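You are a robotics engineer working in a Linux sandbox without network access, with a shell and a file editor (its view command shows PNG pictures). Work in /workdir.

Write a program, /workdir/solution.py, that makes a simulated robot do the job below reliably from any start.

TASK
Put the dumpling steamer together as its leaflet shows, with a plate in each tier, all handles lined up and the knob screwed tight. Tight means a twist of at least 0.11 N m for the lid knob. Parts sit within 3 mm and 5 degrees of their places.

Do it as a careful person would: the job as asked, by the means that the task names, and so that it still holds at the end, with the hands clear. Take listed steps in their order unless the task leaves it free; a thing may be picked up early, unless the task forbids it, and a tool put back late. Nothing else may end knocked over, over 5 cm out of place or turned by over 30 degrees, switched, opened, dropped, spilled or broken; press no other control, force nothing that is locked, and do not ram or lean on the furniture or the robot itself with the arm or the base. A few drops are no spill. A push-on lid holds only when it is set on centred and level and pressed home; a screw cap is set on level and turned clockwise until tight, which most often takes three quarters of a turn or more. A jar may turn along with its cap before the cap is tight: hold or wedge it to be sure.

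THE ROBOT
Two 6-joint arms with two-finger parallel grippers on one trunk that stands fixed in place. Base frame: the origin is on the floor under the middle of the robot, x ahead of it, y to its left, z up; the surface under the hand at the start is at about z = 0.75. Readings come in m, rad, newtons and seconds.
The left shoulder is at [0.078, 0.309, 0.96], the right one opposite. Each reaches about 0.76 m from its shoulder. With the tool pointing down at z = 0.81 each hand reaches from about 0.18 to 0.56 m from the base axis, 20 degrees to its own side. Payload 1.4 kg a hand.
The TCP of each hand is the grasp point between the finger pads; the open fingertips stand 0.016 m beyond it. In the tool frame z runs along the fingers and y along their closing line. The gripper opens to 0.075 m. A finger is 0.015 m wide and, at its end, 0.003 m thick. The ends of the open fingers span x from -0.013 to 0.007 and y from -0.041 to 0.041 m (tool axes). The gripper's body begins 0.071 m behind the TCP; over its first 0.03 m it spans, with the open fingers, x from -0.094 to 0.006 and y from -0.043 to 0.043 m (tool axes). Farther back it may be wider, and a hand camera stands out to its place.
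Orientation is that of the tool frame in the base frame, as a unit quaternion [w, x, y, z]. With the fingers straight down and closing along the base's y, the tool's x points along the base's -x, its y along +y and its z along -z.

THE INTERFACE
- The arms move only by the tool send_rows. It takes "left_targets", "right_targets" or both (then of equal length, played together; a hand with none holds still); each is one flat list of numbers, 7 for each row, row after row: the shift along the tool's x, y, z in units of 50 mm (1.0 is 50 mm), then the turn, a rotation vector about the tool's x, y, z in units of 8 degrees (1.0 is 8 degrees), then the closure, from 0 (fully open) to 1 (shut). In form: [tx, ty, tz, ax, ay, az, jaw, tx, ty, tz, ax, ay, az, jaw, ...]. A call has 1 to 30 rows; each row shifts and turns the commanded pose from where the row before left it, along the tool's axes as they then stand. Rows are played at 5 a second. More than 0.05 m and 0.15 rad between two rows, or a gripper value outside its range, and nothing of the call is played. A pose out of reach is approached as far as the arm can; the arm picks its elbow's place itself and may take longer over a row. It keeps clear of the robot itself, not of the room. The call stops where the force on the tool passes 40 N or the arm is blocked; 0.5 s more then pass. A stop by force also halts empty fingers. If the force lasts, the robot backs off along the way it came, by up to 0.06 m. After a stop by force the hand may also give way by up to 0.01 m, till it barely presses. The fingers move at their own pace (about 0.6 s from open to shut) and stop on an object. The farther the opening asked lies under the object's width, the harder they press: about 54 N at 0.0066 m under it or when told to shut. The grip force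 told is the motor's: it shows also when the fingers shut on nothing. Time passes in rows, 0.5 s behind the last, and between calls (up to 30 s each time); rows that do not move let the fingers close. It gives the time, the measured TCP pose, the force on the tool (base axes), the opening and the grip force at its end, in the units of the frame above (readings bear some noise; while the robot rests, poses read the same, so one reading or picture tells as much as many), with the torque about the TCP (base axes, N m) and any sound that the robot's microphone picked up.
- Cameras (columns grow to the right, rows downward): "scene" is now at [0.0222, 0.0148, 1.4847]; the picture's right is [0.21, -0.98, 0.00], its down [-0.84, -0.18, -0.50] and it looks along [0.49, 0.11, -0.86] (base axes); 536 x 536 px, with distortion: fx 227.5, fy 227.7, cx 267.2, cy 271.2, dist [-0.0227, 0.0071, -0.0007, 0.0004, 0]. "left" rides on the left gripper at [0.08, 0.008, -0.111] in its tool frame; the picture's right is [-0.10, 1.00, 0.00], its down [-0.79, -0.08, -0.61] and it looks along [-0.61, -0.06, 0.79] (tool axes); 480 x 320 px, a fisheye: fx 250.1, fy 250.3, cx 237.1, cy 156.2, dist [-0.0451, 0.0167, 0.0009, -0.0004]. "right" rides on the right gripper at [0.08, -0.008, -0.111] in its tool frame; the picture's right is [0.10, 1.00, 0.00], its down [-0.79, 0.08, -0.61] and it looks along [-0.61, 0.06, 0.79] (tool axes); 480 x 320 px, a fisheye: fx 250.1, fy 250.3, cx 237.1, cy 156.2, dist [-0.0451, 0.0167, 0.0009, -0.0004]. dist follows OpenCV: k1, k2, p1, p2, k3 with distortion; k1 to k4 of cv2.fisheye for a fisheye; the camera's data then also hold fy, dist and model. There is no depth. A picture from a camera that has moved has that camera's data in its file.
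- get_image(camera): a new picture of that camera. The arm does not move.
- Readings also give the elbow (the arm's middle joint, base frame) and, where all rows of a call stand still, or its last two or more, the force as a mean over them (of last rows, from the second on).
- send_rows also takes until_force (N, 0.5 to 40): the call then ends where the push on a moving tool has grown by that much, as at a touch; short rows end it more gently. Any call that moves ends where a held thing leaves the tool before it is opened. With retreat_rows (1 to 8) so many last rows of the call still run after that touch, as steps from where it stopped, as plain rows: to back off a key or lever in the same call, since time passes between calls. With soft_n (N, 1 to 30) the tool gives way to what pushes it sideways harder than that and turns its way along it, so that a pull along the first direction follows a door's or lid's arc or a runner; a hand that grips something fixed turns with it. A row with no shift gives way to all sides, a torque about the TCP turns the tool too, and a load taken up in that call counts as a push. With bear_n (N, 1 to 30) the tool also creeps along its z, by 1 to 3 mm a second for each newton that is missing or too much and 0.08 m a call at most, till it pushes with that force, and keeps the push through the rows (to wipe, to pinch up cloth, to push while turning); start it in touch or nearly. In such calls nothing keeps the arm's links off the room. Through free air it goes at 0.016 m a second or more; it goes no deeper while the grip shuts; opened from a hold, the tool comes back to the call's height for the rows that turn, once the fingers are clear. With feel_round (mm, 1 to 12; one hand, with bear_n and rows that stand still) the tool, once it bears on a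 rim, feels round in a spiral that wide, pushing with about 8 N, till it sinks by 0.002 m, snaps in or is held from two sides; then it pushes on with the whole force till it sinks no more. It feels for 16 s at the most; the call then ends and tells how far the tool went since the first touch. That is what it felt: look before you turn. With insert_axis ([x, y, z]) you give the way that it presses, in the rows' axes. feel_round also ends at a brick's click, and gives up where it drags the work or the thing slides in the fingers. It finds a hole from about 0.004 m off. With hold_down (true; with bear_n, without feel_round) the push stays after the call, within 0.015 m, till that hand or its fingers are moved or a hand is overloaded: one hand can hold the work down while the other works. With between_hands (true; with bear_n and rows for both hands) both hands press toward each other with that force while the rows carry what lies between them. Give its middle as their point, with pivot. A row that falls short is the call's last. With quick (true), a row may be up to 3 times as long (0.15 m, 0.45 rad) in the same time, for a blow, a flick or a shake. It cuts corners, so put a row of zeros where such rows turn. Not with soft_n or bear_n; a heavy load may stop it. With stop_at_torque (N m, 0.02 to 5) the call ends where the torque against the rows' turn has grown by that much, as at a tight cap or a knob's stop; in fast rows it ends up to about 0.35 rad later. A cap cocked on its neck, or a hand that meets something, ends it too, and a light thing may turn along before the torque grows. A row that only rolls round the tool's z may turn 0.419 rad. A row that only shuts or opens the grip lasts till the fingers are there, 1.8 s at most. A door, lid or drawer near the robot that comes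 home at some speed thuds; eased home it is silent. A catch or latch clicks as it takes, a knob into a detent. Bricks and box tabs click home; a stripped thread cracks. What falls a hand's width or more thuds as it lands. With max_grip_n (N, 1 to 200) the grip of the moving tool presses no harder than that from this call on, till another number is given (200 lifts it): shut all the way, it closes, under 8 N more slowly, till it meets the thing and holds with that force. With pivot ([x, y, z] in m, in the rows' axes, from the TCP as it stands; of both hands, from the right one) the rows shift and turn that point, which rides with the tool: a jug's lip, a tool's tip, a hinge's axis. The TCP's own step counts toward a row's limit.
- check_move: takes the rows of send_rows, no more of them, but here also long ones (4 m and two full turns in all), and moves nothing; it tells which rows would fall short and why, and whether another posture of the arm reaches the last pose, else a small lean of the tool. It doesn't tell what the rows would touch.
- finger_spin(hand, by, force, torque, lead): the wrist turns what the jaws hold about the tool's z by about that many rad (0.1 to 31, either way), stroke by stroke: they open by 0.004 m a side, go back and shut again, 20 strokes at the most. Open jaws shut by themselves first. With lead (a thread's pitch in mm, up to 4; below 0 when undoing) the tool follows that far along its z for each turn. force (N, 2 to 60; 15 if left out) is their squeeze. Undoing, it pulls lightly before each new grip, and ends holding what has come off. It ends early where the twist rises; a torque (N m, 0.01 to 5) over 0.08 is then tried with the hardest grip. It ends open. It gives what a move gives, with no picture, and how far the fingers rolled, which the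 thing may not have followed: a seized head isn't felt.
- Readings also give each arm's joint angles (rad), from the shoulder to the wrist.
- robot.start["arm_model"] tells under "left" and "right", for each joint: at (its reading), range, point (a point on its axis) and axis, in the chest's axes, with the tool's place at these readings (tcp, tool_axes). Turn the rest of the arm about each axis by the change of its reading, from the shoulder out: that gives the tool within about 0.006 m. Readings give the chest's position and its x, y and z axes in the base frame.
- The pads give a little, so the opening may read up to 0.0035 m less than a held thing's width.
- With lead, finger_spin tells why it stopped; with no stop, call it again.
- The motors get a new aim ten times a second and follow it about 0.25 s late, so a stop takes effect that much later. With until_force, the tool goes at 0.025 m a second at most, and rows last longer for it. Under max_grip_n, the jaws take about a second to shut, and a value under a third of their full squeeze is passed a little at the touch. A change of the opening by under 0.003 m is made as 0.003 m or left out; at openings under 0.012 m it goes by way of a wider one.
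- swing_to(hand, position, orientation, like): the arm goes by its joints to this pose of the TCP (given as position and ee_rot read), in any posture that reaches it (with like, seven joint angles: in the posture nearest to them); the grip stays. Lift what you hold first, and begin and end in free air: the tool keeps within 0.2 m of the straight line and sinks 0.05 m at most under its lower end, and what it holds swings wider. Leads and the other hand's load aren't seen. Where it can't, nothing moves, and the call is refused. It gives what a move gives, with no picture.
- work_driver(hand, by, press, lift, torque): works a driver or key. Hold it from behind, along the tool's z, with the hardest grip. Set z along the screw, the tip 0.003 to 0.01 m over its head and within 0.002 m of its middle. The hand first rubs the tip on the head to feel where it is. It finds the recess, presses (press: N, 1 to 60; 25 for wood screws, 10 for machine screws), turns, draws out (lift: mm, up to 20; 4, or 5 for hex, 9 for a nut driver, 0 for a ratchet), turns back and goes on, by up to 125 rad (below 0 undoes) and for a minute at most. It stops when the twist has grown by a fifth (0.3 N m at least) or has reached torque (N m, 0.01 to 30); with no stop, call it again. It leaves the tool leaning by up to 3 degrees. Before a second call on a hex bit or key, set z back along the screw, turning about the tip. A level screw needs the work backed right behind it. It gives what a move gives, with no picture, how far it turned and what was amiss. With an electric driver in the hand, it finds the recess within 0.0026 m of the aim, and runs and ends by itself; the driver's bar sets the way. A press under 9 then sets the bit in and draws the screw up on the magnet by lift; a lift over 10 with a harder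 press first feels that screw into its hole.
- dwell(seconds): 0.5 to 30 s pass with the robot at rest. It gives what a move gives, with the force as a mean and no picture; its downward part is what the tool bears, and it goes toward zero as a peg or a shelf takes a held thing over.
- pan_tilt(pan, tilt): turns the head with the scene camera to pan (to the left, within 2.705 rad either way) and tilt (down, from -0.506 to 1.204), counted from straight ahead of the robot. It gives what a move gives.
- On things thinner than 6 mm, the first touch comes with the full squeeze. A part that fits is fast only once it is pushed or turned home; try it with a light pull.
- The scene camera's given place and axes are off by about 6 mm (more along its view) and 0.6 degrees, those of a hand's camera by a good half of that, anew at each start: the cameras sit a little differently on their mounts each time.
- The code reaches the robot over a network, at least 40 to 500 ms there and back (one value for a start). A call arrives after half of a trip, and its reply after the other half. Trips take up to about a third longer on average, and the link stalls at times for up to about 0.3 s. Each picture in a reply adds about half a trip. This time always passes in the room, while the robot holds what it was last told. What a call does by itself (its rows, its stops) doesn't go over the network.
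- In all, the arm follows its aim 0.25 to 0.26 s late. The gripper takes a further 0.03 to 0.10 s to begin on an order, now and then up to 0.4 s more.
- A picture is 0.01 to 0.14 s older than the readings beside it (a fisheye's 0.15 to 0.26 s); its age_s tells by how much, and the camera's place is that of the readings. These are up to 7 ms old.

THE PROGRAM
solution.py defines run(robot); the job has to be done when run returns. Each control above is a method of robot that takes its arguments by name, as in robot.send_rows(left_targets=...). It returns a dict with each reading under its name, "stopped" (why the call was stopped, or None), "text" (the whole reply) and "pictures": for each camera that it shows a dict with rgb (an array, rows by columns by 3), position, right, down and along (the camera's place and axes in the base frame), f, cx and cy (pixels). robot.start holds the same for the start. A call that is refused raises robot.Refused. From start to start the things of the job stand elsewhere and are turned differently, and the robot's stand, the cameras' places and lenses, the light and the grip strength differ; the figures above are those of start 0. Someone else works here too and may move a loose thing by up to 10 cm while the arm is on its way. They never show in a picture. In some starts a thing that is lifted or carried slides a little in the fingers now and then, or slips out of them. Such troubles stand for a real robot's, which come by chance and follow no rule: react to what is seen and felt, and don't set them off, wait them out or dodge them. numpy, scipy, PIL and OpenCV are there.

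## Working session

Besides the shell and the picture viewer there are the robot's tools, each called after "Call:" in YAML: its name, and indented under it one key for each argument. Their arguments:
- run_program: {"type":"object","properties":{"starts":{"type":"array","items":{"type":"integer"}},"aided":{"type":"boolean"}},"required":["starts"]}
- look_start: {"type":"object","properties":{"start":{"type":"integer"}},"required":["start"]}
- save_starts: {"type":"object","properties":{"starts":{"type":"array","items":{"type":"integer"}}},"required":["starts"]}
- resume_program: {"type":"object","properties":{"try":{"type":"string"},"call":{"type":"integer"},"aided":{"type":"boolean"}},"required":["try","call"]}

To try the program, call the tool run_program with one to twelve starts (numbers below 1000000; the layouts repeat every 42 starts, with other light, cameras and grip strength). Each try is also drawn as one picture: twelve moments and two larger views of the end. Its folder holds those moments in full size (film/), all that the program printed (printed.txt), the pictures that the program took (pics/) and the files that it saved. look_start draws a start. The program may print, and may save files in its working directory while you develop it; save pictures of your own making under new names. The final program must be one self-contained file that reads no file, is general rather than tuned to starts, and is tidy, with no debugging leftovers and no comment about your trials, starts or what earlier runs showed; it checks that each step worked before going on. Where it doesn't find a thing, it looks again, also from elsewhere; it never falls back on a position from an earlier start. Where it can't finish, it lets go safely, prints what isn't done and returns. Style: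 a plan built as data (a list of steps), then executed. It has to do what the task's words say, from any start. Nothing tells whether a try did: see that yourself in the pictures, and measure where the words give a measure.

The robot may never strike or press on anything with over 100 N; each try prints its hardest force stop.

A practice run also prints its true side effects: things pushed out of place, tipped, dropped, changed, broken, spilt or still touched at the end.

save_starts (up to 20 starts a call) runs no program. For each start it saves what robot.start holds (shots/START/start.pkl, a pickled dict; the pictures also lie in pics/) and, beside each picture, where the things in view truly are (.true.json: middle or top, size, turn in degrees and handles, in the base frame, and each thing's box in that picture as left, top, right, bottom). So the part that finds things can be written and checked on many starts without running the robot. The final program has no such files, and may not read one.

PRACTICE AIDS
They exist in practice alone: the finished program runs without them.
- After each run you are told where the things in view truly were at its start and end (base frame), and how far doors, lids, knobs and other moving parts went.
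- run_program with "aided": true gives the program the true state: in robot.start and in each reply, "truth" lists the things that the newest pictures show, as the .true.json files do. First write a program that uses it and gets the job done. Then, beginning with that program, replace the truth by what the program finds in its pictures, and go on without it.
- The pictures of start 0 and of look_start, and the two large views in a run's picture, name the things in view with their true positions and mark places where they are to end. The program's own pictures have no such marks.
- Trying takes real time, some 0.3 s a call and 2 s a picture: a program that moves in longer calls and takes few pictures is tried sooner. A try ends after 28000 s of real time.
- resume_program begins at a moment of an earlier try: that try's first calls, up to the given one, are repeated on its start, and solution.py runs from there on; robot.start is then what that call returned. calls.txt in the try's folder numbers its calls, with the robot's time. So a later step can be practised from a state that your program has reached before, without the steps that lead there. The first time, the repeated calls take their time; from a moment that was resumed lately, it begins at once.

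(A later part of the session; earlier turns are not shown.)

View /tmp/a.png

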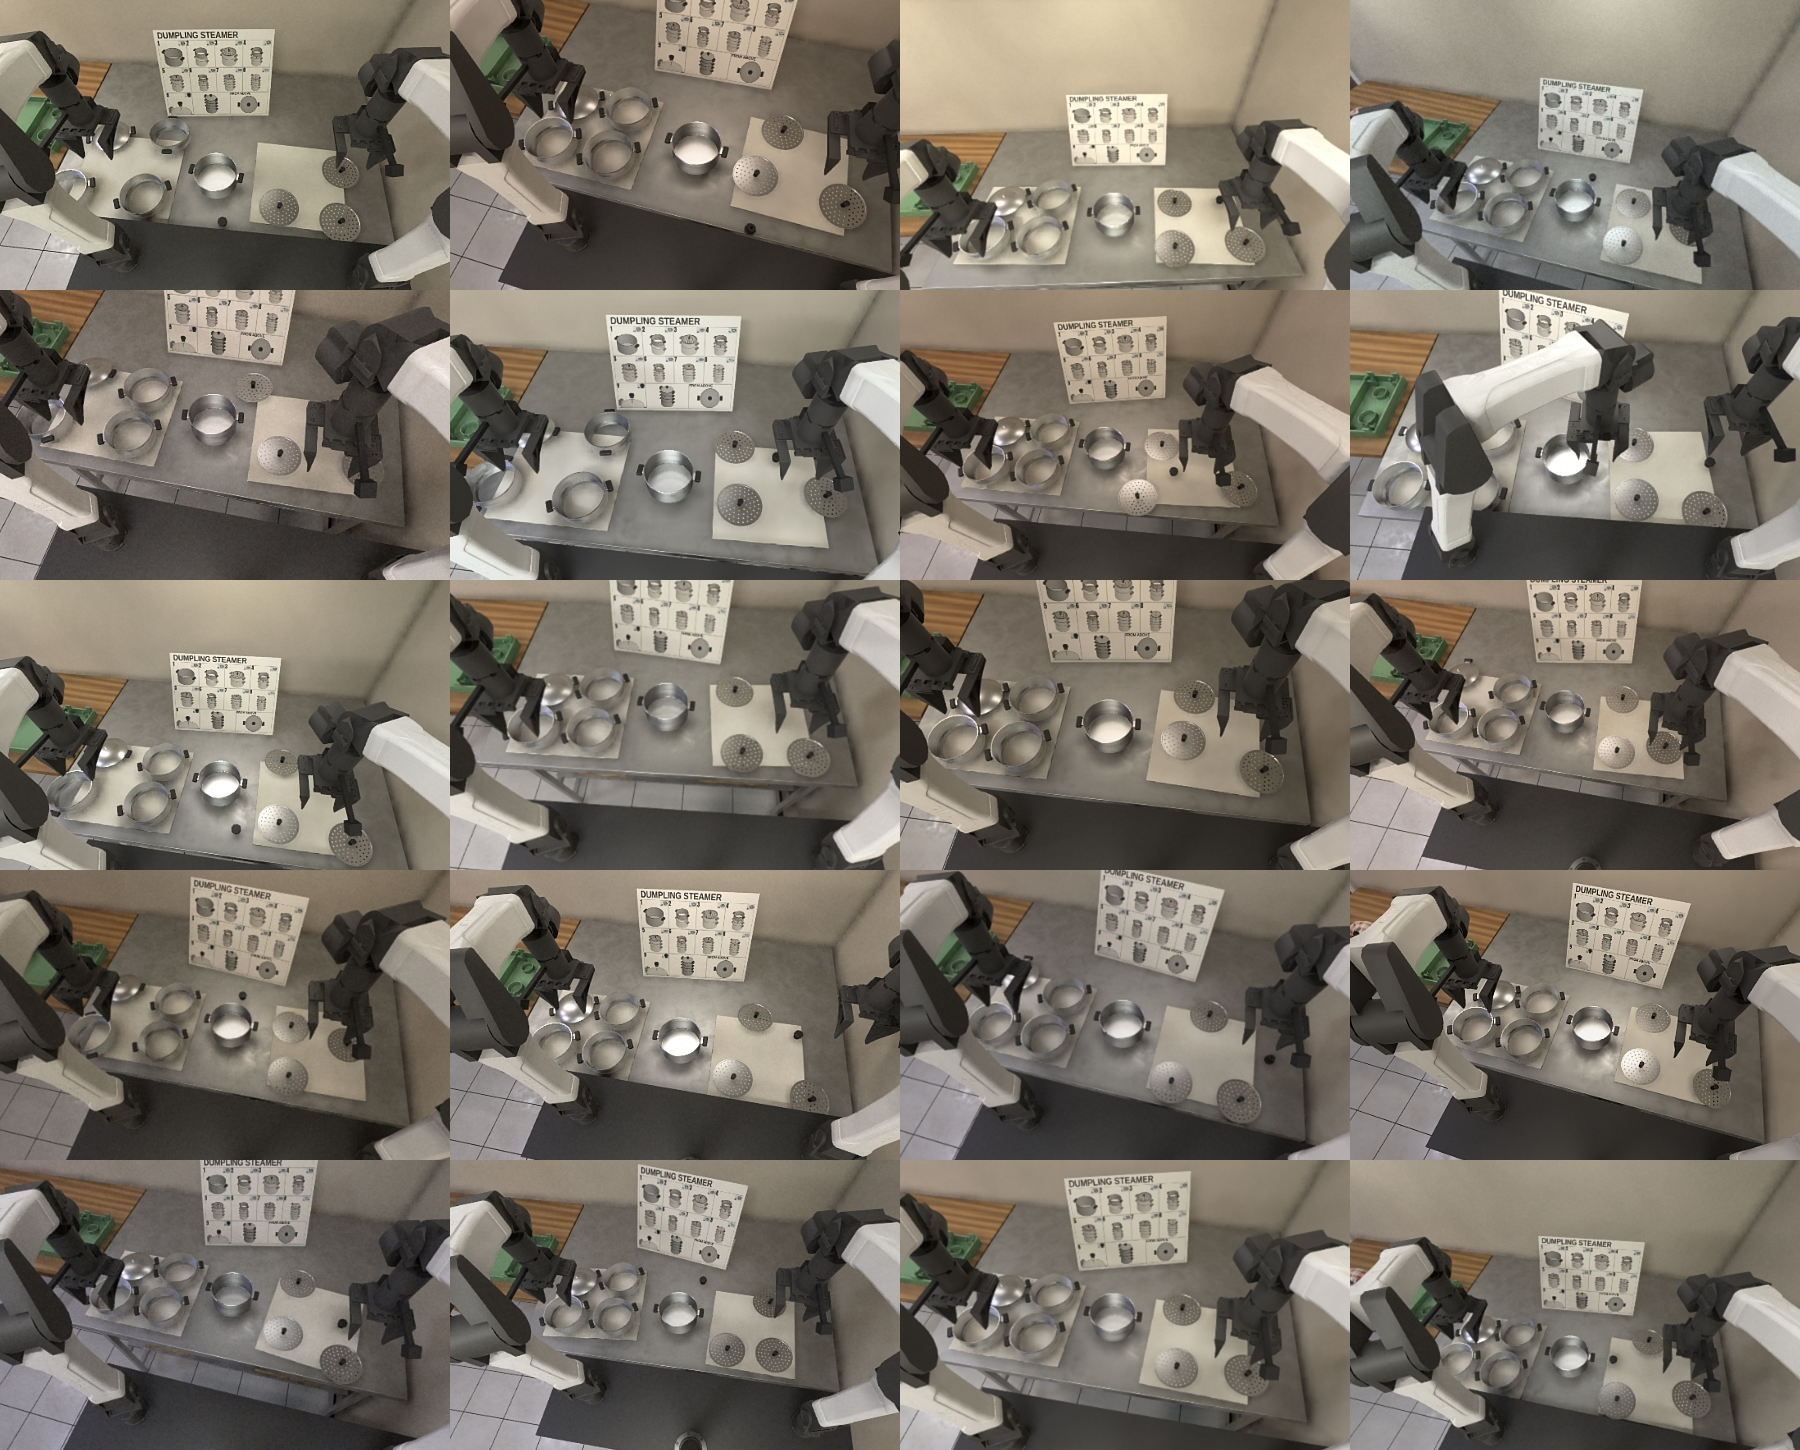

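```bash
mkdir -p /workdir/dev && cd /workdir && cat > dev/lib0.py <<'EOF'
import numpy as np, pickle, time, json, os
from scipy.spatial.transform import Rotation as Rot
np.set_printoptions(precision=4, suppress=True, linewidth=200)
def quat_R(q): return Rot.from_quat([q[1],q[2],q[3],q[0]]).as_matrix()
def R_quat(R):
    q=Rot.from_matrix(R).as_quat(); return [float(q[3]),float(q[0]),float(q[1]),float(q[2])]
DOWN=np.diag([-1.,1.,-1.])
def Rz(a): return Rot.from_rotvec([0,0,np.radians(a)]).as_matrix()
def Ry(a): return Rot.from_rotvec([0,np.radians(a),0]).as_matrix()
def Rx(a): return Rot.from_rotvec([np.radians(a),0,0]).as_matrix()
class Bot:
    def __init__(s,robot):
        s.r=robot; s.last=robot.start; s.log=[]
        s.cmd={h:s.pose(h) for h in('left','right')}
        s.jaw={'left':0.,'right':0.}
    def pose(s,h): return np.array(s.last[h+'_position'],float), quat_R(s.last[h+'_ee_rot'])
    def take(s,rep,tag=''):
        s.last={**s.last,**rep}; s.log.append((tag,rep)); return rep
    def rows(s,h,p,R,step=.04,astep=.14,jaw=None):
        p0,R0=s.cmd[h]; p=np.array(p,float)
        rv=Rot.from_matrix(R0.T@R).as_rotvec()
        n=max(1,int(np.ceil(max(np.linalg.norm(p-p0)/step,np.linalg.norm(rv)/astep))))
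        if jaw is not None: s.jaw[h]=jaw
        out=[];Rc=R0
        for i in range(n):
            out.append(list(Rc.T@(p-p0)/n/.05)+list(rv/n/np.radians(8))+[s.jaw[h]])
            Rc=Rc@Rot.from_rotvec(rv/n).as_matrix()
        s.cmd[h]=(p,R)
        return out
    def move(s,h,p,R=None,step=.04,astep=.14,jaw=None,still=0,tag='',**kw):
        if R is None: R=s.cmd[h][1]
        rows=s.rows(h,p,R,step,astep,jaw)+[[0]*6+[s.jaw[h]]]*still
        for i in range(0,len(rows),30):
            t=time.time()
            rep=s.take(s.r.send_rows(**{h+'_targets':[float(x) for r in rows[i:i+30] for x in r]},**kw),tag)
        pm,Rm=s.pose(h)
        print(tag,h,'t',rep['time_s'],'cmd',np.array(p),'err mm',(pm-p)*1e3,'rot',np.degrees(Rot.from_matrix(Rm@R.T).as_rotvec()).round(1),'F',rep[h+'_contact_force'],'w',rep[h+'_gripper_width'],'stop',rep['stopped'],list(rep.get('pictures',{})),flush=True)
        return rep
    def img(s,c,tag=''): return s.take(s.r.get_image(camera=c),tag)
    def save(s): pickle.dump(s.log,open('log.pkl','wb'))
def things(rep,name): return [t for t in rep.get('truth',[]) if name in t['name']]
EOF
cat > dev/e1.py <<'EOF'
def run(robot):
    b=Bot(robot)
    print(os.getcwd(), os.listdir('.'))
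    print(robot.start['truth'])
    try:
        r=b.move('left',[.30,.40,1.0],DOWN,tag='a'); print(r['text']); print(r.keys())
        r=b.move('left',[.30,.40,1.0],DOWN,tag='a0')
        r=b.move('left',[.30,.40,1.0],DOWN,tag='a0')
        r=b.img('left'); print(r['text']); print(r.keys())
        # leaflet
        b.move('left',[.45,.30,1.0],DOWN,tag='b')
        b.move('left',[.62,.20,0.95],Ry(-45)@DOWN,tag='leaflet')
        b.img('left','leaflet')
        b.move('left',[.66,.24,1.0],Ry(-45)@DOWN,tag='leaflet')
        b.img('left','leaflet')
        b.move('left',[.66,.12,1.0],Ry(-45)@DOWN,tag='leaflet')
        b.img('left','leaflet')
        b.move('left',[.66,.2,.88],Ry(-45)@DOWN,tag='leaflet')
        b.img('left','leaflet')
        b.move('left',[.45,.30,1.0],DOWN,tag='b')
        b.move('left',[.44,.15,.86],Ry(15)@DOWN,tag='pot'); b.img('left','pot')
        b.move('left',[.40,.39,.86],Ry(15)@DOWN,tag='tier'); b.img('left','tier')
        b.move('left',[.42,.39,.825],DOWN,tag='tier'); b.img('left','tier')
        b.move('left',[.44,.59,.86],DOWN,tag='lid'); b.img('left','lid')
        b.move('left',[.53,.59,.835],DOWN,tag='lid'); b.img('left','lid')
        b.move('left',[.42,.59,.835],Ry(-30)@DOWN,tag='lid'); b.img('left','lid')
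        b.move('left',[.3,.5,1.0],DOWN,tag='away')
        b.move('right',[.33,-.077,.83],DOWN,tag='plate'); b.img('right','plate')
        b.move('right',[.31,-.077,.81],DOWN,tag='plate'); b.img('right','plate')
        b.move('right',[.49,-.266,.82],DOWN,tag='knob'); b.img('right','knob')
        b.move('right',[.46,-.266,.80],Ry(-30)@DOWN,tag='knob'); b.img('right','knob')
        b.move('right',[.3,-.3,1.0],DOWN,tag='away')
        r=b.take(robot.pan_tilt(pan=.3,tilt=.9)); print(r['text'])
        b.img('scene')
    finally:
        b.save()
EOF
cat dev/lib0.py dev/e1.py > solution.py
```

```text
(no output)
```

Call:
run_program:
  starts: [0]
  aided: true

```text
start 0: the program ran to its end; ended at 37 s after 38 calls; force stops 0; side effects: none; picture: runs/003_start0/film.png
truly, at the start (base frame, m): steamer pot middle [0.407, 0.154, 0.785], turned -91.0 degrees; steamer tier middle [0.346, 0.393, 0.784], turned -59.0 degrees; perforated plate middle [0.316, -0.077, 0.77], turned 172.0 degrees; steamer tier middle [0.516, 0.403, 0.784], turned -59.0 degrees; perforated plate middle [0.575, -0.093, 0.768], turned 76.0 degrees; steamer tier middle [0.334, 0.582, 0.784], turned -59.0 degrees; perforated plate middle [0.296, -0.248, 0.77], turned -2.0 degrees; steamer lid middle [0.504, 0.593, 0.78], turned -59.0 degrees; lid knob middle [0.486, -0.266, 0.77], turned 155.0 degrees; plate board middle [0.389, -0.143, 0.754], turned -94.0 degrees; tier board middle [0.425, 0.493, 0.754], turned -87.0 degrees
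truly, at the end (base frame, m): steamer pot middle [0.407, 0.154, 0.785], turned -91.0 degrees; steamer tier middle [0.346, 0.393, 0.784], turned -59.0 degrees; perforated plate middle [0.316, -0.077, 0.77], turned 172.0 degrees; steamer tier middle [0.516, 0.403, 0.784], turned -59.0 degrees; perforated plate middle [0.575, -0.093, 0.768], turned 76.0 degrees; steamer tier middle [0.334, 0.582, 0.784], turned -59.0 degrees; perforated plate middle [0.296, -0.248, 0.77], turned -2.0 degrees; steamer lid middle [0.504, 0.593, 0.78], turned -59.0 degrees; lid knob middle [0.486, -0.266, 0.77], turned 155.0 degrees; plate board middle [0.389, -0.143, 0.754], turned -94.0 degrees; tier board middle [0.425, 0.493, 0.754], turned -87.0 degrees
 5.9] rot [-0.1 -0.8 -0. ] F [-8.7, 1.7, 0.4] w 0.0749 stop None []
b left t 13.2 cmd [0.45 0.3  1.  ] err mm [-36.2  24.3  -2.9] rot [ 0.1  0.1 -0.2] F [-8.8, 0.8, -5.1] w 0.0749 stop None []
pot left t 15.1 cmd [0.44 0.15 0.86] err mm [-41.9  24.8  -1. ] rot [ 0.1 -0.1 -0.4] F [-2.1, 1.3, 1.2] w 0.0749 stop None []
tier left t 17.4 cmd [0.4  0.39 0.86] err mm [-41.7  26.3  -4.3] rot [-0.3  0.1  0. ] F [4.9, 0.8, -0.1] w 0.0749 stop None []
tier left t 18.8 cmd [0.42  0.39  0.825] err mm [-39.5  25.9   0. ] rot [0.5 0.5 0.1] F [3.3, 0.1, 4.1] w 0.0749 stop None []
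lid left t 20.9 cmd [0.44 0.59 0.86] err mm [-37.7  25.1   3.8] rot [ 1.  -0.1  0.2] F [-6.8, -6.4, -1.0] w 0.0749 stop None []
lid left t 22.3 cmd [0.53  0.59  0.835] err mm [-100.1   24.3   15.1] rot [ 0.2  0.  -0.2] F [-1.2, -0.9, -0.4] w 0.0749 stop None []
lid left t 24.1 cmd [0.42  0.59  0.835] err mm [-99.2  21.9   9.5] rot [-0.   0.2  0.1] F [2.8, 3.1, -1.6] w 0.0749 stop None []
away left t 26.2 cmd [0.3 0.5 1. ] err mm [-96.9  24.2  12.3] rot [-0.2 -0.3  0.2] F [0.6, -1.0, -4.5] w 0.0749 stop None []
plate right t 27.9 cmd [ 0.33  -0.077  0.83 ] err mm [-3.  -2.6 -1.5] rot [0.1 0.3 0.2] F [-1.4, -1.4, 1.7] w 0.0749 stop None []
plate right t 29.1 cmd [ 0.31  -0.077  0.81 ] err mm [-1.3 -0.3 -2.8] rot [0.  0.5 0.2] F [3.5, 2.0, -0.7] w 0.0749 stop None []
knob right t 31.4 cmd [ 0.49  -0.266  0.82 ] err mm [0.  2.1 3.4] rot [ 0.  -0.3  0. ] F [-8.3, -0.7, -0.1] w 0.0749 stop None []
knob right t 33.1 cmd [ 0.46  -0.266  0.8  ] err mm [-0.4 -0.9 -1.5] rot [0.1 0.7 0. ] F [6.0, -0.8, -2.1] w 0.0749 stop None []
away right t 35.5 cmd [ 0.3 -0.3  1. ] err mm [ 1.7  0.5 -2. ] rot [-0.1  0.2 -0.2] F [1.2, 0.0, -2.9] w 0.0749 stop None []
time_s: 36.8
left_position: [0.2042, 0.5237, 1.0123]
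left_ee_rot: [0.003, 0.0, 1.0, -0.003]
left_contact_force: [-0.2, 0.7, -0.5]
left_ft_torque: [0.04, -0.03, -0.01]
left_gripper_width: 0.0749
left_grip_force: 0.0
left_joint angles: [-0.876, 0.082, 0.0, 1.611, 1.449, 1.564, -0.876]
left_elbow: [0.0871, 0.3321, 1.2228]
right_position: [0.302, -0.2996, 0.9978]
right_ee_rot: [-0.002, 0.002, 1.0, -0.001]
right_contact_force: [0.2, 0.3, -0.2]
right_ft_torque: [0.0, 0.0, -0.01]
right_gripper_width: 0.0749
right_grip_force: 0.1
right_joint angles: [0.002, 0.058, 0.0, 1.696, 1.391, 1.573, 0.007]
right_elbow: [0.0949, -0.3002, 1.224]
chest position: [-0.0001, 0.0002, 0.9601]
chest axes: [[1.0, 0.0, 0.0], [0.0, 1.0, 0.0], [0.0, 0.0, 1.0]]
head pan, tilt: [0.3, 0.899]
```

```bash
cd /workdir; ls -R runs | head -70; cat runs/003_start0/printed.txt | cut -c1-400 | head -90; cat runs/003_start0/calls.txt | cut -c1-200 | head -20
```

```text
runs:
003_start0

runs/003_start0:
calls.txt
film
film.png
log.pkl
pics
printed.txt
solution.py

runs/003_start0/film:
00_0s.png
01_6s.png
02_6s.png
03_13s.png
04_19s.png
05_24s.png
06_24s.png
07_29s.png
08_35s.png
09_37s.png
10_37s.png
11_37s.png

runs/003_start0/pics:
000_left.json
000_left.png
000_right.json
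000_right.png
000_scene.json
000_scene.png
004_left.json
004_left.png
008_left.json
008_left.png
010_left.json
010_left.png
012_left.json
012_left.png
014_left.json
014_left.png
018_left.json
018_left.png
020_left.json
020_left.png
023_left.json
023_left.png
025_left.json
025_left.png
027_left.json
027_left.png
030_left.json
030_left.png
033_right.json
033_right.png
035_right.json
035_right.png
038_right.json
038_right.png
040_right.json
040_right.png
044_scene.json
044_scene.png
/workdir/runs/003_start0 ['.link', 'solution.py', 'printed.txt', 'pics']
[{'name': 'steamer pot', 'centre': [0.407, 0.154, 0.785], 'size': [0.188, 0.144, 0.07], 'yaw': -91.0, 'tilt': 0, 'foot_top_z': [0.75, 0.82]}, {'name': 'steamer tier', 'centre': [0.346, 0.393, 0.784], 'size': [0.188, 0.144, 0.052], 'yaw': -59.0, 'tilt': 0, 'foot_top_z': [0.758, 0.81]}, {'name': 'perforated plate', 'centre': [0.316, -0.077, 0.77], 'size': [0.134, 0.134, 0.025], 'yaw': 172.0, 'tilt':
a left t 0.8 cmd [0.3 0.4 1. ] err mm [0.6 1.  1.4] rot [ 0.   0.  -0.3] F [3.3, 2.8, 3.7] w 0.0749 stop None []
time_s: 0.8
left_position: [0.3006, 0.401, 1.0014]
left_ee_rot: [0.0, 0.003, 1.0, 0.0]
left_contact_force: [3.3, 2.8, 3.7]
left_ft_torque: [-0.02, 0.11, -0.08]
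left_gripper_width: 0.0749
left_grip_force: 0.1
left_joint angles: [-0.34, 0.115, 0.0, 1.62, 1.407, 1.571, -0.346]
left_elbow: [0.1069, 0.3169, 1.222]
right_position: [0.2885, -0.1685, 0.9871]
right_ee_rot: [0.0, 0.0, 1.0, 0.003]
right_contact_force: [1.0, 1.4, 0.9]
right_ft_torque: [-0.03, -0.02, 0.0]
right_gripper_width: 0.0749
right_grip_force: 0.1
right_joint angles: [0.447, 0.113, 0.0, 1.677, 1.347, 1.564, 0.447]
right_elbow: [0.1049, -0.2781, 1.222]
left joints allow a turn about the tool's z of: [1.745, -2.443]
chest position: [-0.0001, 0.0002, 0.9601]
chest axes: [[1.0, 0.0, 0.0], [0.0, 1.0, 0.0], [0.0, 0.0, 1.0]]
head pan, tilt: [0.213, 1.044]
dict_keys(['stopped', 'text', 'time_s', 'left_position', 'left_ee_rot', 'left_contact_force', 'left_ft_torque', 'left_gripper_width', 'left_grip_force', 'left_joint angles', 'left_elbow', 'right_position', 'right_ee_rot', 'right_contact_force', 'right_ft_torque', 'right_gripper_width', 'right_grip_force', 'right_joint angles', 'right_elbow', "left joints allow a turn about the tool's z of", 'chest
a0 left t 1.7 cmd [0.3 0.4 1. ] err mm [0.5 1.  1.2] rot [ 0.   0.  -0.3] F [-0.2, 1.2, 0.9] w 0.0749 stop None []
a0 left t 2.6 cmd [0.3 0.4 1. ] err mm [0.5 1.  1.2] rot [ 0.   0.  -0.3] F [-0.3, 0.3, 0.6] w 0.0749 stop None []
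taken
dict_keys(['stopped', 'text', 'taken', 'truth', 'pictures'])
b left t 4.4 cmd [0.45 0.3  1.  ] err mm [-37.3  26.4   0.8] rot [-0.2 -0.1  0.1] F [-7.4, -0.5, -3.6] w 0.0749 stop None []
leaflet left t 6.2 cmd [0.62 0.2  0.95] err mm [-36.9  25.7   6.4] rot [-0.3 -0.5 -0.2] F [-4.5, 2.0, 0.6] w 0.0749 stop None []
leaflet left t 7.6 cmd [0.66 0.24 1.  ] err mm [-38.8  25.1   2.4] rot [-0.1 -0.3 -0. ] F [-13.4, 0.9, -4.4] w 0.0749 stop None []
leaflet left t 9.1 cmd [0.66 0.12 1.  ] err mm [-39.1  24.3   0.9] rot [-0.2 -0.2 -0.3] F [-15.3, 5.9, -6.2] w 0.0749 stop None []
leaflet left t 10.9 cmd [0.66 0.2  0.88] err mm [-37.2  23.8   5.9] rot [-0.1 -0.8 -0. ] F [-8.7, 1.7, 0.4] w 0.0749 stop None []
b left t 13.2 cmd [0.45 0.3  1.  ] err mm [-36.2  24.3  -2.9] rot [ 0.1  0.1 -0.2] F [-8.8, 0.8, -5.1] w 0.0749 stop None []
pot left t 15.1 cmd [0.44 0.15 0.86] err mm [-41.9  24.8  -1. ] rot [ 0.1 -0.1 -0.4] F [-2.1, 1.3, 1.2] w 0.0749 stop None []
tier left t 17.4 cmd [0.4  0.39 0.86] err mm [-41.7  26.3  -4.3] rot [-0.3  0.1  0. ] F [4.9, 0.8, -0.1] w 0.0749 stop None []
tier left t 18.8 cmd [0.42  0.39  0.825] err mm [-39.5  25.9   0. ] rot [0.5 0.5 0.1] F [3.3, 0.1, 4.1] w 0.0749 stop None []
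lid left t 20.9 cmd [0.44 0.59 0.86] err mm [-37.7  25.1   3.8] rot [ 1.  -0.1  0.2] F [-6.8, -6.4, -1.0] w 0.0749 stop None []
lid left t 22.3 cmd [0.53  0.59  0.835] err mm [-100.1   24.3   15.1] rot [ 0.2  0.  -0.2] F [-1.2, -0.9, -0.4] w 0.0749 stop None []
lid left t 24.1 cmd [0.42  0.59  0.835] err mm [-99.2  21.9   9.5] rot [-0.   0.2  0.1] F [2.8, 3.1, -1.6] w 0.0749 stop None []
away left t 26.2 cmd [0.3 0.5 1. ] err mm [-96.9  24.2  12.3] rot [-0.2 -0.3  0.2] F [0.6, -1.0, -4.5] w 0.0749 stop None []
plate right t 27.9 cmd [ 0.33  -0.077  0.83 ] err mm [-3.  -2.6 -1.5] rot [0.1 0.3 0.2] F [-1.4, -1.4, 1.7] w 0.0749 stop None []
plate right t 29.1 cmd [ 0.31  -0.077  0.81 ] err mm [-1.3 -0.3 -2.8] rot [0.  0.5 0.2] F [3.5, 2.0, -0.7] w 0.0749 stop None []
knob right t 31.4 cmd [ 0.49  -0.266  0.82 ] err mm [0.  2.1 3.4] rot [ 0.  -0.3  0. ] F [-8.3, -0.7, -0.1] w 0.0749 stop None []
knob right t 33.1 cmd [ 0.46  -0.266  0.8  ] err mm [-0.4 -0.9 -1.5] rot [0.1 0.7 0. ] F [6.0, -0.8, -2.1] w 0.0749 stop None []
away right t 35.5 cmd [ 0.3 -0.3  1. ] err mm [ 1.7  0.5 -2. ] rot [-0.1  0.2 -0.2] F [1.2, 0.0, -2.9] w 0.0749 stop None []
time_s: 36.8
left_position: [0.2042, 0.5237, 1.0123]
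left_ee_rot: [0.003, 0.0, 1.0, -0.003]
left_contact_force: [-0.2, 0.7, -0.5]
left_ft_torque: [0.04, -0.03, -0.01]
left_gripper_width: 0.0749
left_grip_force: 0.0
left_joint angles: [-0.876, 0.082, 0.0, 1.611, 1.449, 1.564, -0.876]
left_elbow: [0.0871, 0.3321, 1.2228]
right_position: [0.302, -0.2996, 0.9978]
right_ee_rot: [-0.002, 0.002, 1.0, -0.001]
right_contact_force: [0.2, 0.3, -0.2]
right_ft_torque: [0.0, 0.0, -0.01]
right_gripper_width: 0.0749
right_grip_force: 0.1
right_joint angles: [0.002, 0.058, 0.0, 1.696, 1.391, 1.573, 0.007]
right_elbow: [0.0949, -0.3002, 1.224]
chest position: [-0.0001, 0.0002, 0.9601]
chest axes: [[1.0, 0.0, 0.0], [0.0, 1.0, 0.0], [0.0, 0.0, 1.0]]
head pan, tilt: [0.3, 0.899]
1 0.8 s send_rows
2 1.7 s send_rows
3 2.6 s send_rows
4 2.8 s get_image
5 4.4 s send_rows
6 6.2 s send_rows
7 6.4 s get_image
8 7.6 s send_rows
9 7.7 s get_image
10 9.1 s send_rows
11 9.3 s get_image
12 10.9 s send_rows
13 11.0 s get_image
14 13.2 s send_rows
15 15.1 s send_rows
16 15.3 s get_image
17 17.4 s send_rows
18 17.6 s get_image
19 18.8 s send_rows
20 19.0 s get_image
```

View /workdir/runs/003_start0/film.png

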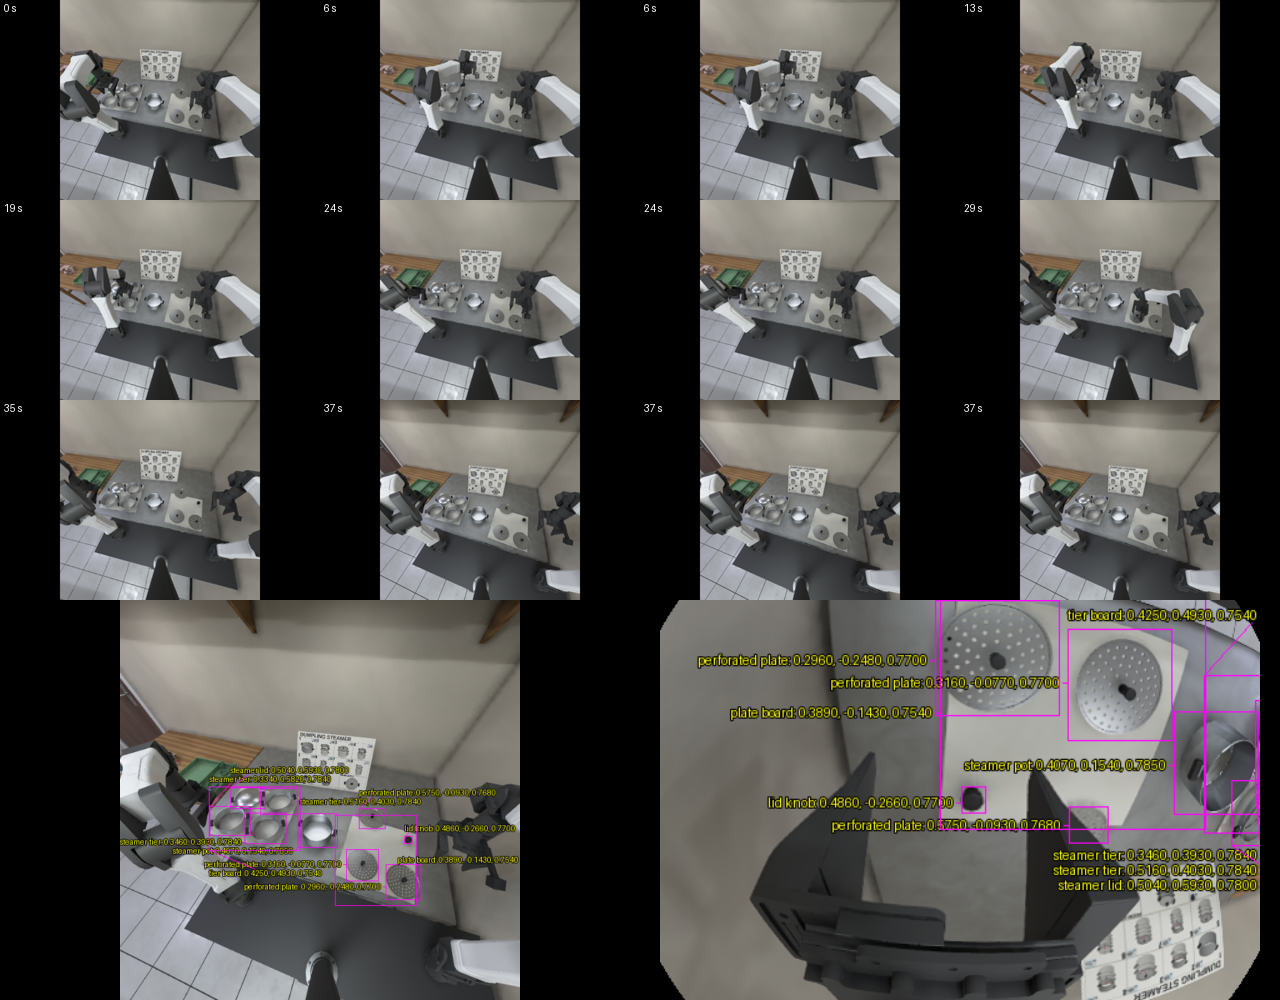

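```bash
cd /workdir; python3 -c "
import pickle
L=pickle.load(open('runs/003_start0/log.pkl','rb'))
for i,(t,r) in enumerate(L):
    ex=[l for l in r['text'].split('\n') if not l.startswith(('left_','right_','chest','head','time'))]
    print(i,t,r.get('left_joint angles'),ex)
"
python3 -c "
import cv2,numpy as np
n=['008','010','012','014']
ims=[cv2.resize(cv2.imread(f'runs/003_start0/pics/{s}_left.png')[::-1,::-1],None,fx=2,fy=2,interpolation=cv2.INTER_CUBIC) for s in n]
cv2.imwrite('/tmp/a.png', np.vstack([np.hstack(ims[i*2:i*2+2]) for i in range(2)]))
n=['018','020','023','025','027','030']
ims=[cv2.resize(cv2.imread(f'runs/003_start0/pics/{s}_left.png')[::-1,::-1],None,fx=2,fy=2,interpolation=cv2.INTER_CUBIC) for s in n]
cv2.imwrite('/tmp/b.png', np.vstack([np.hstack(ims[i*2:i*2+2]) for i in range(3)]))
n=['033','035','038','040']
ims=[cv2.resize(cv2.imread(f'runs/003_start0/pics/{s}_right.png')[::-1,::-1],None,fx=2,fy=2,interpolation=cv2.INTER_CUBIC) for s in n]
cv2.imwrite('/tmp/c.png', np.vstack([np.hstack(ims[i*2:i*2+2]) for i in range(2)]))
"
```

```text
0 a [-0.34, 0.115, 0.0, 1.62, 1.407, 1.571, -0.346] ["left joints allow a turn about the tool's z of: [1.745, -2.443]"]
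1 a0 [-0.34, 0.115, 0.0, 1.62, 1.407, 1.571, -0.346] ["left joints allow a turn about the tool's z of: [1.745, -2.443]"]
2 a0 [-0.34, 0.115, 0.0, 1.62, 1.407, 1.571, -0.346] ["left joints allow a turn about the tool's z of: [1.745, -2.443]"]
3  None ['taken']
4 b [-0.068, 0.515, 0.0, 1.089, 1.534, 1.567, -0.066] ['left hand out of reach, approached as far as the arm can: row 4 (row 4: joint 4 at its end (1 is at the shoulder); short by 0.01 m and 0.0 rad)', "left joints allow a turn about the tool's z of: [2.094, -2.094]"]
5 leaflet [0.166, 0.469, 0.0, 1.496, 0.386, 1.682, 0.117] ["left joints allow a turn about the tool's z of: [2.094, -1.92]"]
6 leaflet None ['taken']
7 leaflet [0.073, 0.613, 0.0, 1.091, 0.649, 1.62, 0.052] ["left joints allow a turn about the tool's z of: [2.094, -1.92]"]
8 leaflet None ['taken']
9 leaflet [0.316, 0.749, 0.0, 0.864, 0.763, 1.785, 0.223] ["left joints allow a turn about the tool's z of: [2.269, -1.745]"]
10 leaflet None ['taken']
11 leaflet [0.159, 0.688, 0.0, 1.44, 0.22, 1.686, 0.113] ["left joints allow a turn about the tool's z of: [2.094, -1.92]"]
12 leaflet None ['taken']
13 b [-0.061, 0.52, 0.0, 1.098, 1.525, 1.573, -0.065] ["left joints allow a turn about the tool's z of: [2.094, -2.094]"]
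14 pot [0.288, 0.831, 0.0, 1.211, 1.351, 1.501, 0.274] ["left joints allow a turn about the tool's z of: [2.443, -1.745]"]
15 pot None ['taken']
16 tier [-0.297, 0.67, 0.0, 1.506, 1.216, 1.642, -0.286] ["left joints allow a turn about the tool's z of: [1.745, -2.443]"]
17 tier None ['taken']
18 tier [-0.304, 0.564, 0.0, 1.733, 0.85, 1.583, -0.302] ["left joints allow a turn about the tool's z of: [1.745, -2.443]"]
19 tier None ['taken']
20 lid [-0.681, 1.009, 0.0, 0.789, 1.332, 1.583, -0.677] ["left joints allow a turn about the tool's z of: [1.396, -2.793]"]
21 lid None ['taken']
22 lid [-0.649, 1.279, 0.0, 0.316, 1.545, 1.573, -0.653] ['left hand out of reach, approached as far as the arm can: row 2 (row 2: joint 4 at its end (1 is at the shoulder); short by 0.03 m and 0.0 rad)', "left joints allow a turn about the tool's z of: [1.396, 0.0]"]
23 lid None ['taken']
24 lid [-0.965, 0.443, 0.0, 1.85, 0.532, 1.148, -0.895] ["left joints allow a turn about the tool's z of: [1.047, -3.142]"]
25 lid None ['taken']
26 away [-0.88, 0.082, 0.0, 1.611, 1.449, 1.564, -0.876] ["left joints allow a turn about the tool's z of: [1.047, -3.142]"]
27 plate [-0.876, 0.082, 0.0, 1.611, 1.449, 1.564, -0.876] ["right joints allow a turn about the tool's z of: [1.396, -2.793]"]
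28 plate None ['taken']
29 plate [-0.876, 0.082, 0.0, 1.611, 1.449, 1.564, -0.876] ["right joints allow a turn about the tool's z of: [1.396, -2.793]"]
30 plate None ['taken']
31 knob [-0.876, 0.082, 0.0, 1.611, 1.449, 1.564, -0.876] ["right joints allow a turn about the tool's z of: [1.92, -2.094]"]
32 knob None ['taken']
33 knob [-0.876, 0.082, 0.0, 1.611, 1.449, 1.564, -0.876] ["right joints allow a turn about the tool's z of: [1.92, -2.094]"]
34 knob None ['taken']
35 away [-0.874, 0.082, 0.0, 1.611, 1.449, 1.564, -0.876] ["right joints allow a turn about the tool's z of: [2.094, -2.094]"]
36  [-0.876, 0.082, 0.0, 1.611, 1.449, 1.564, -0.876] []
37  None ['taken']
```

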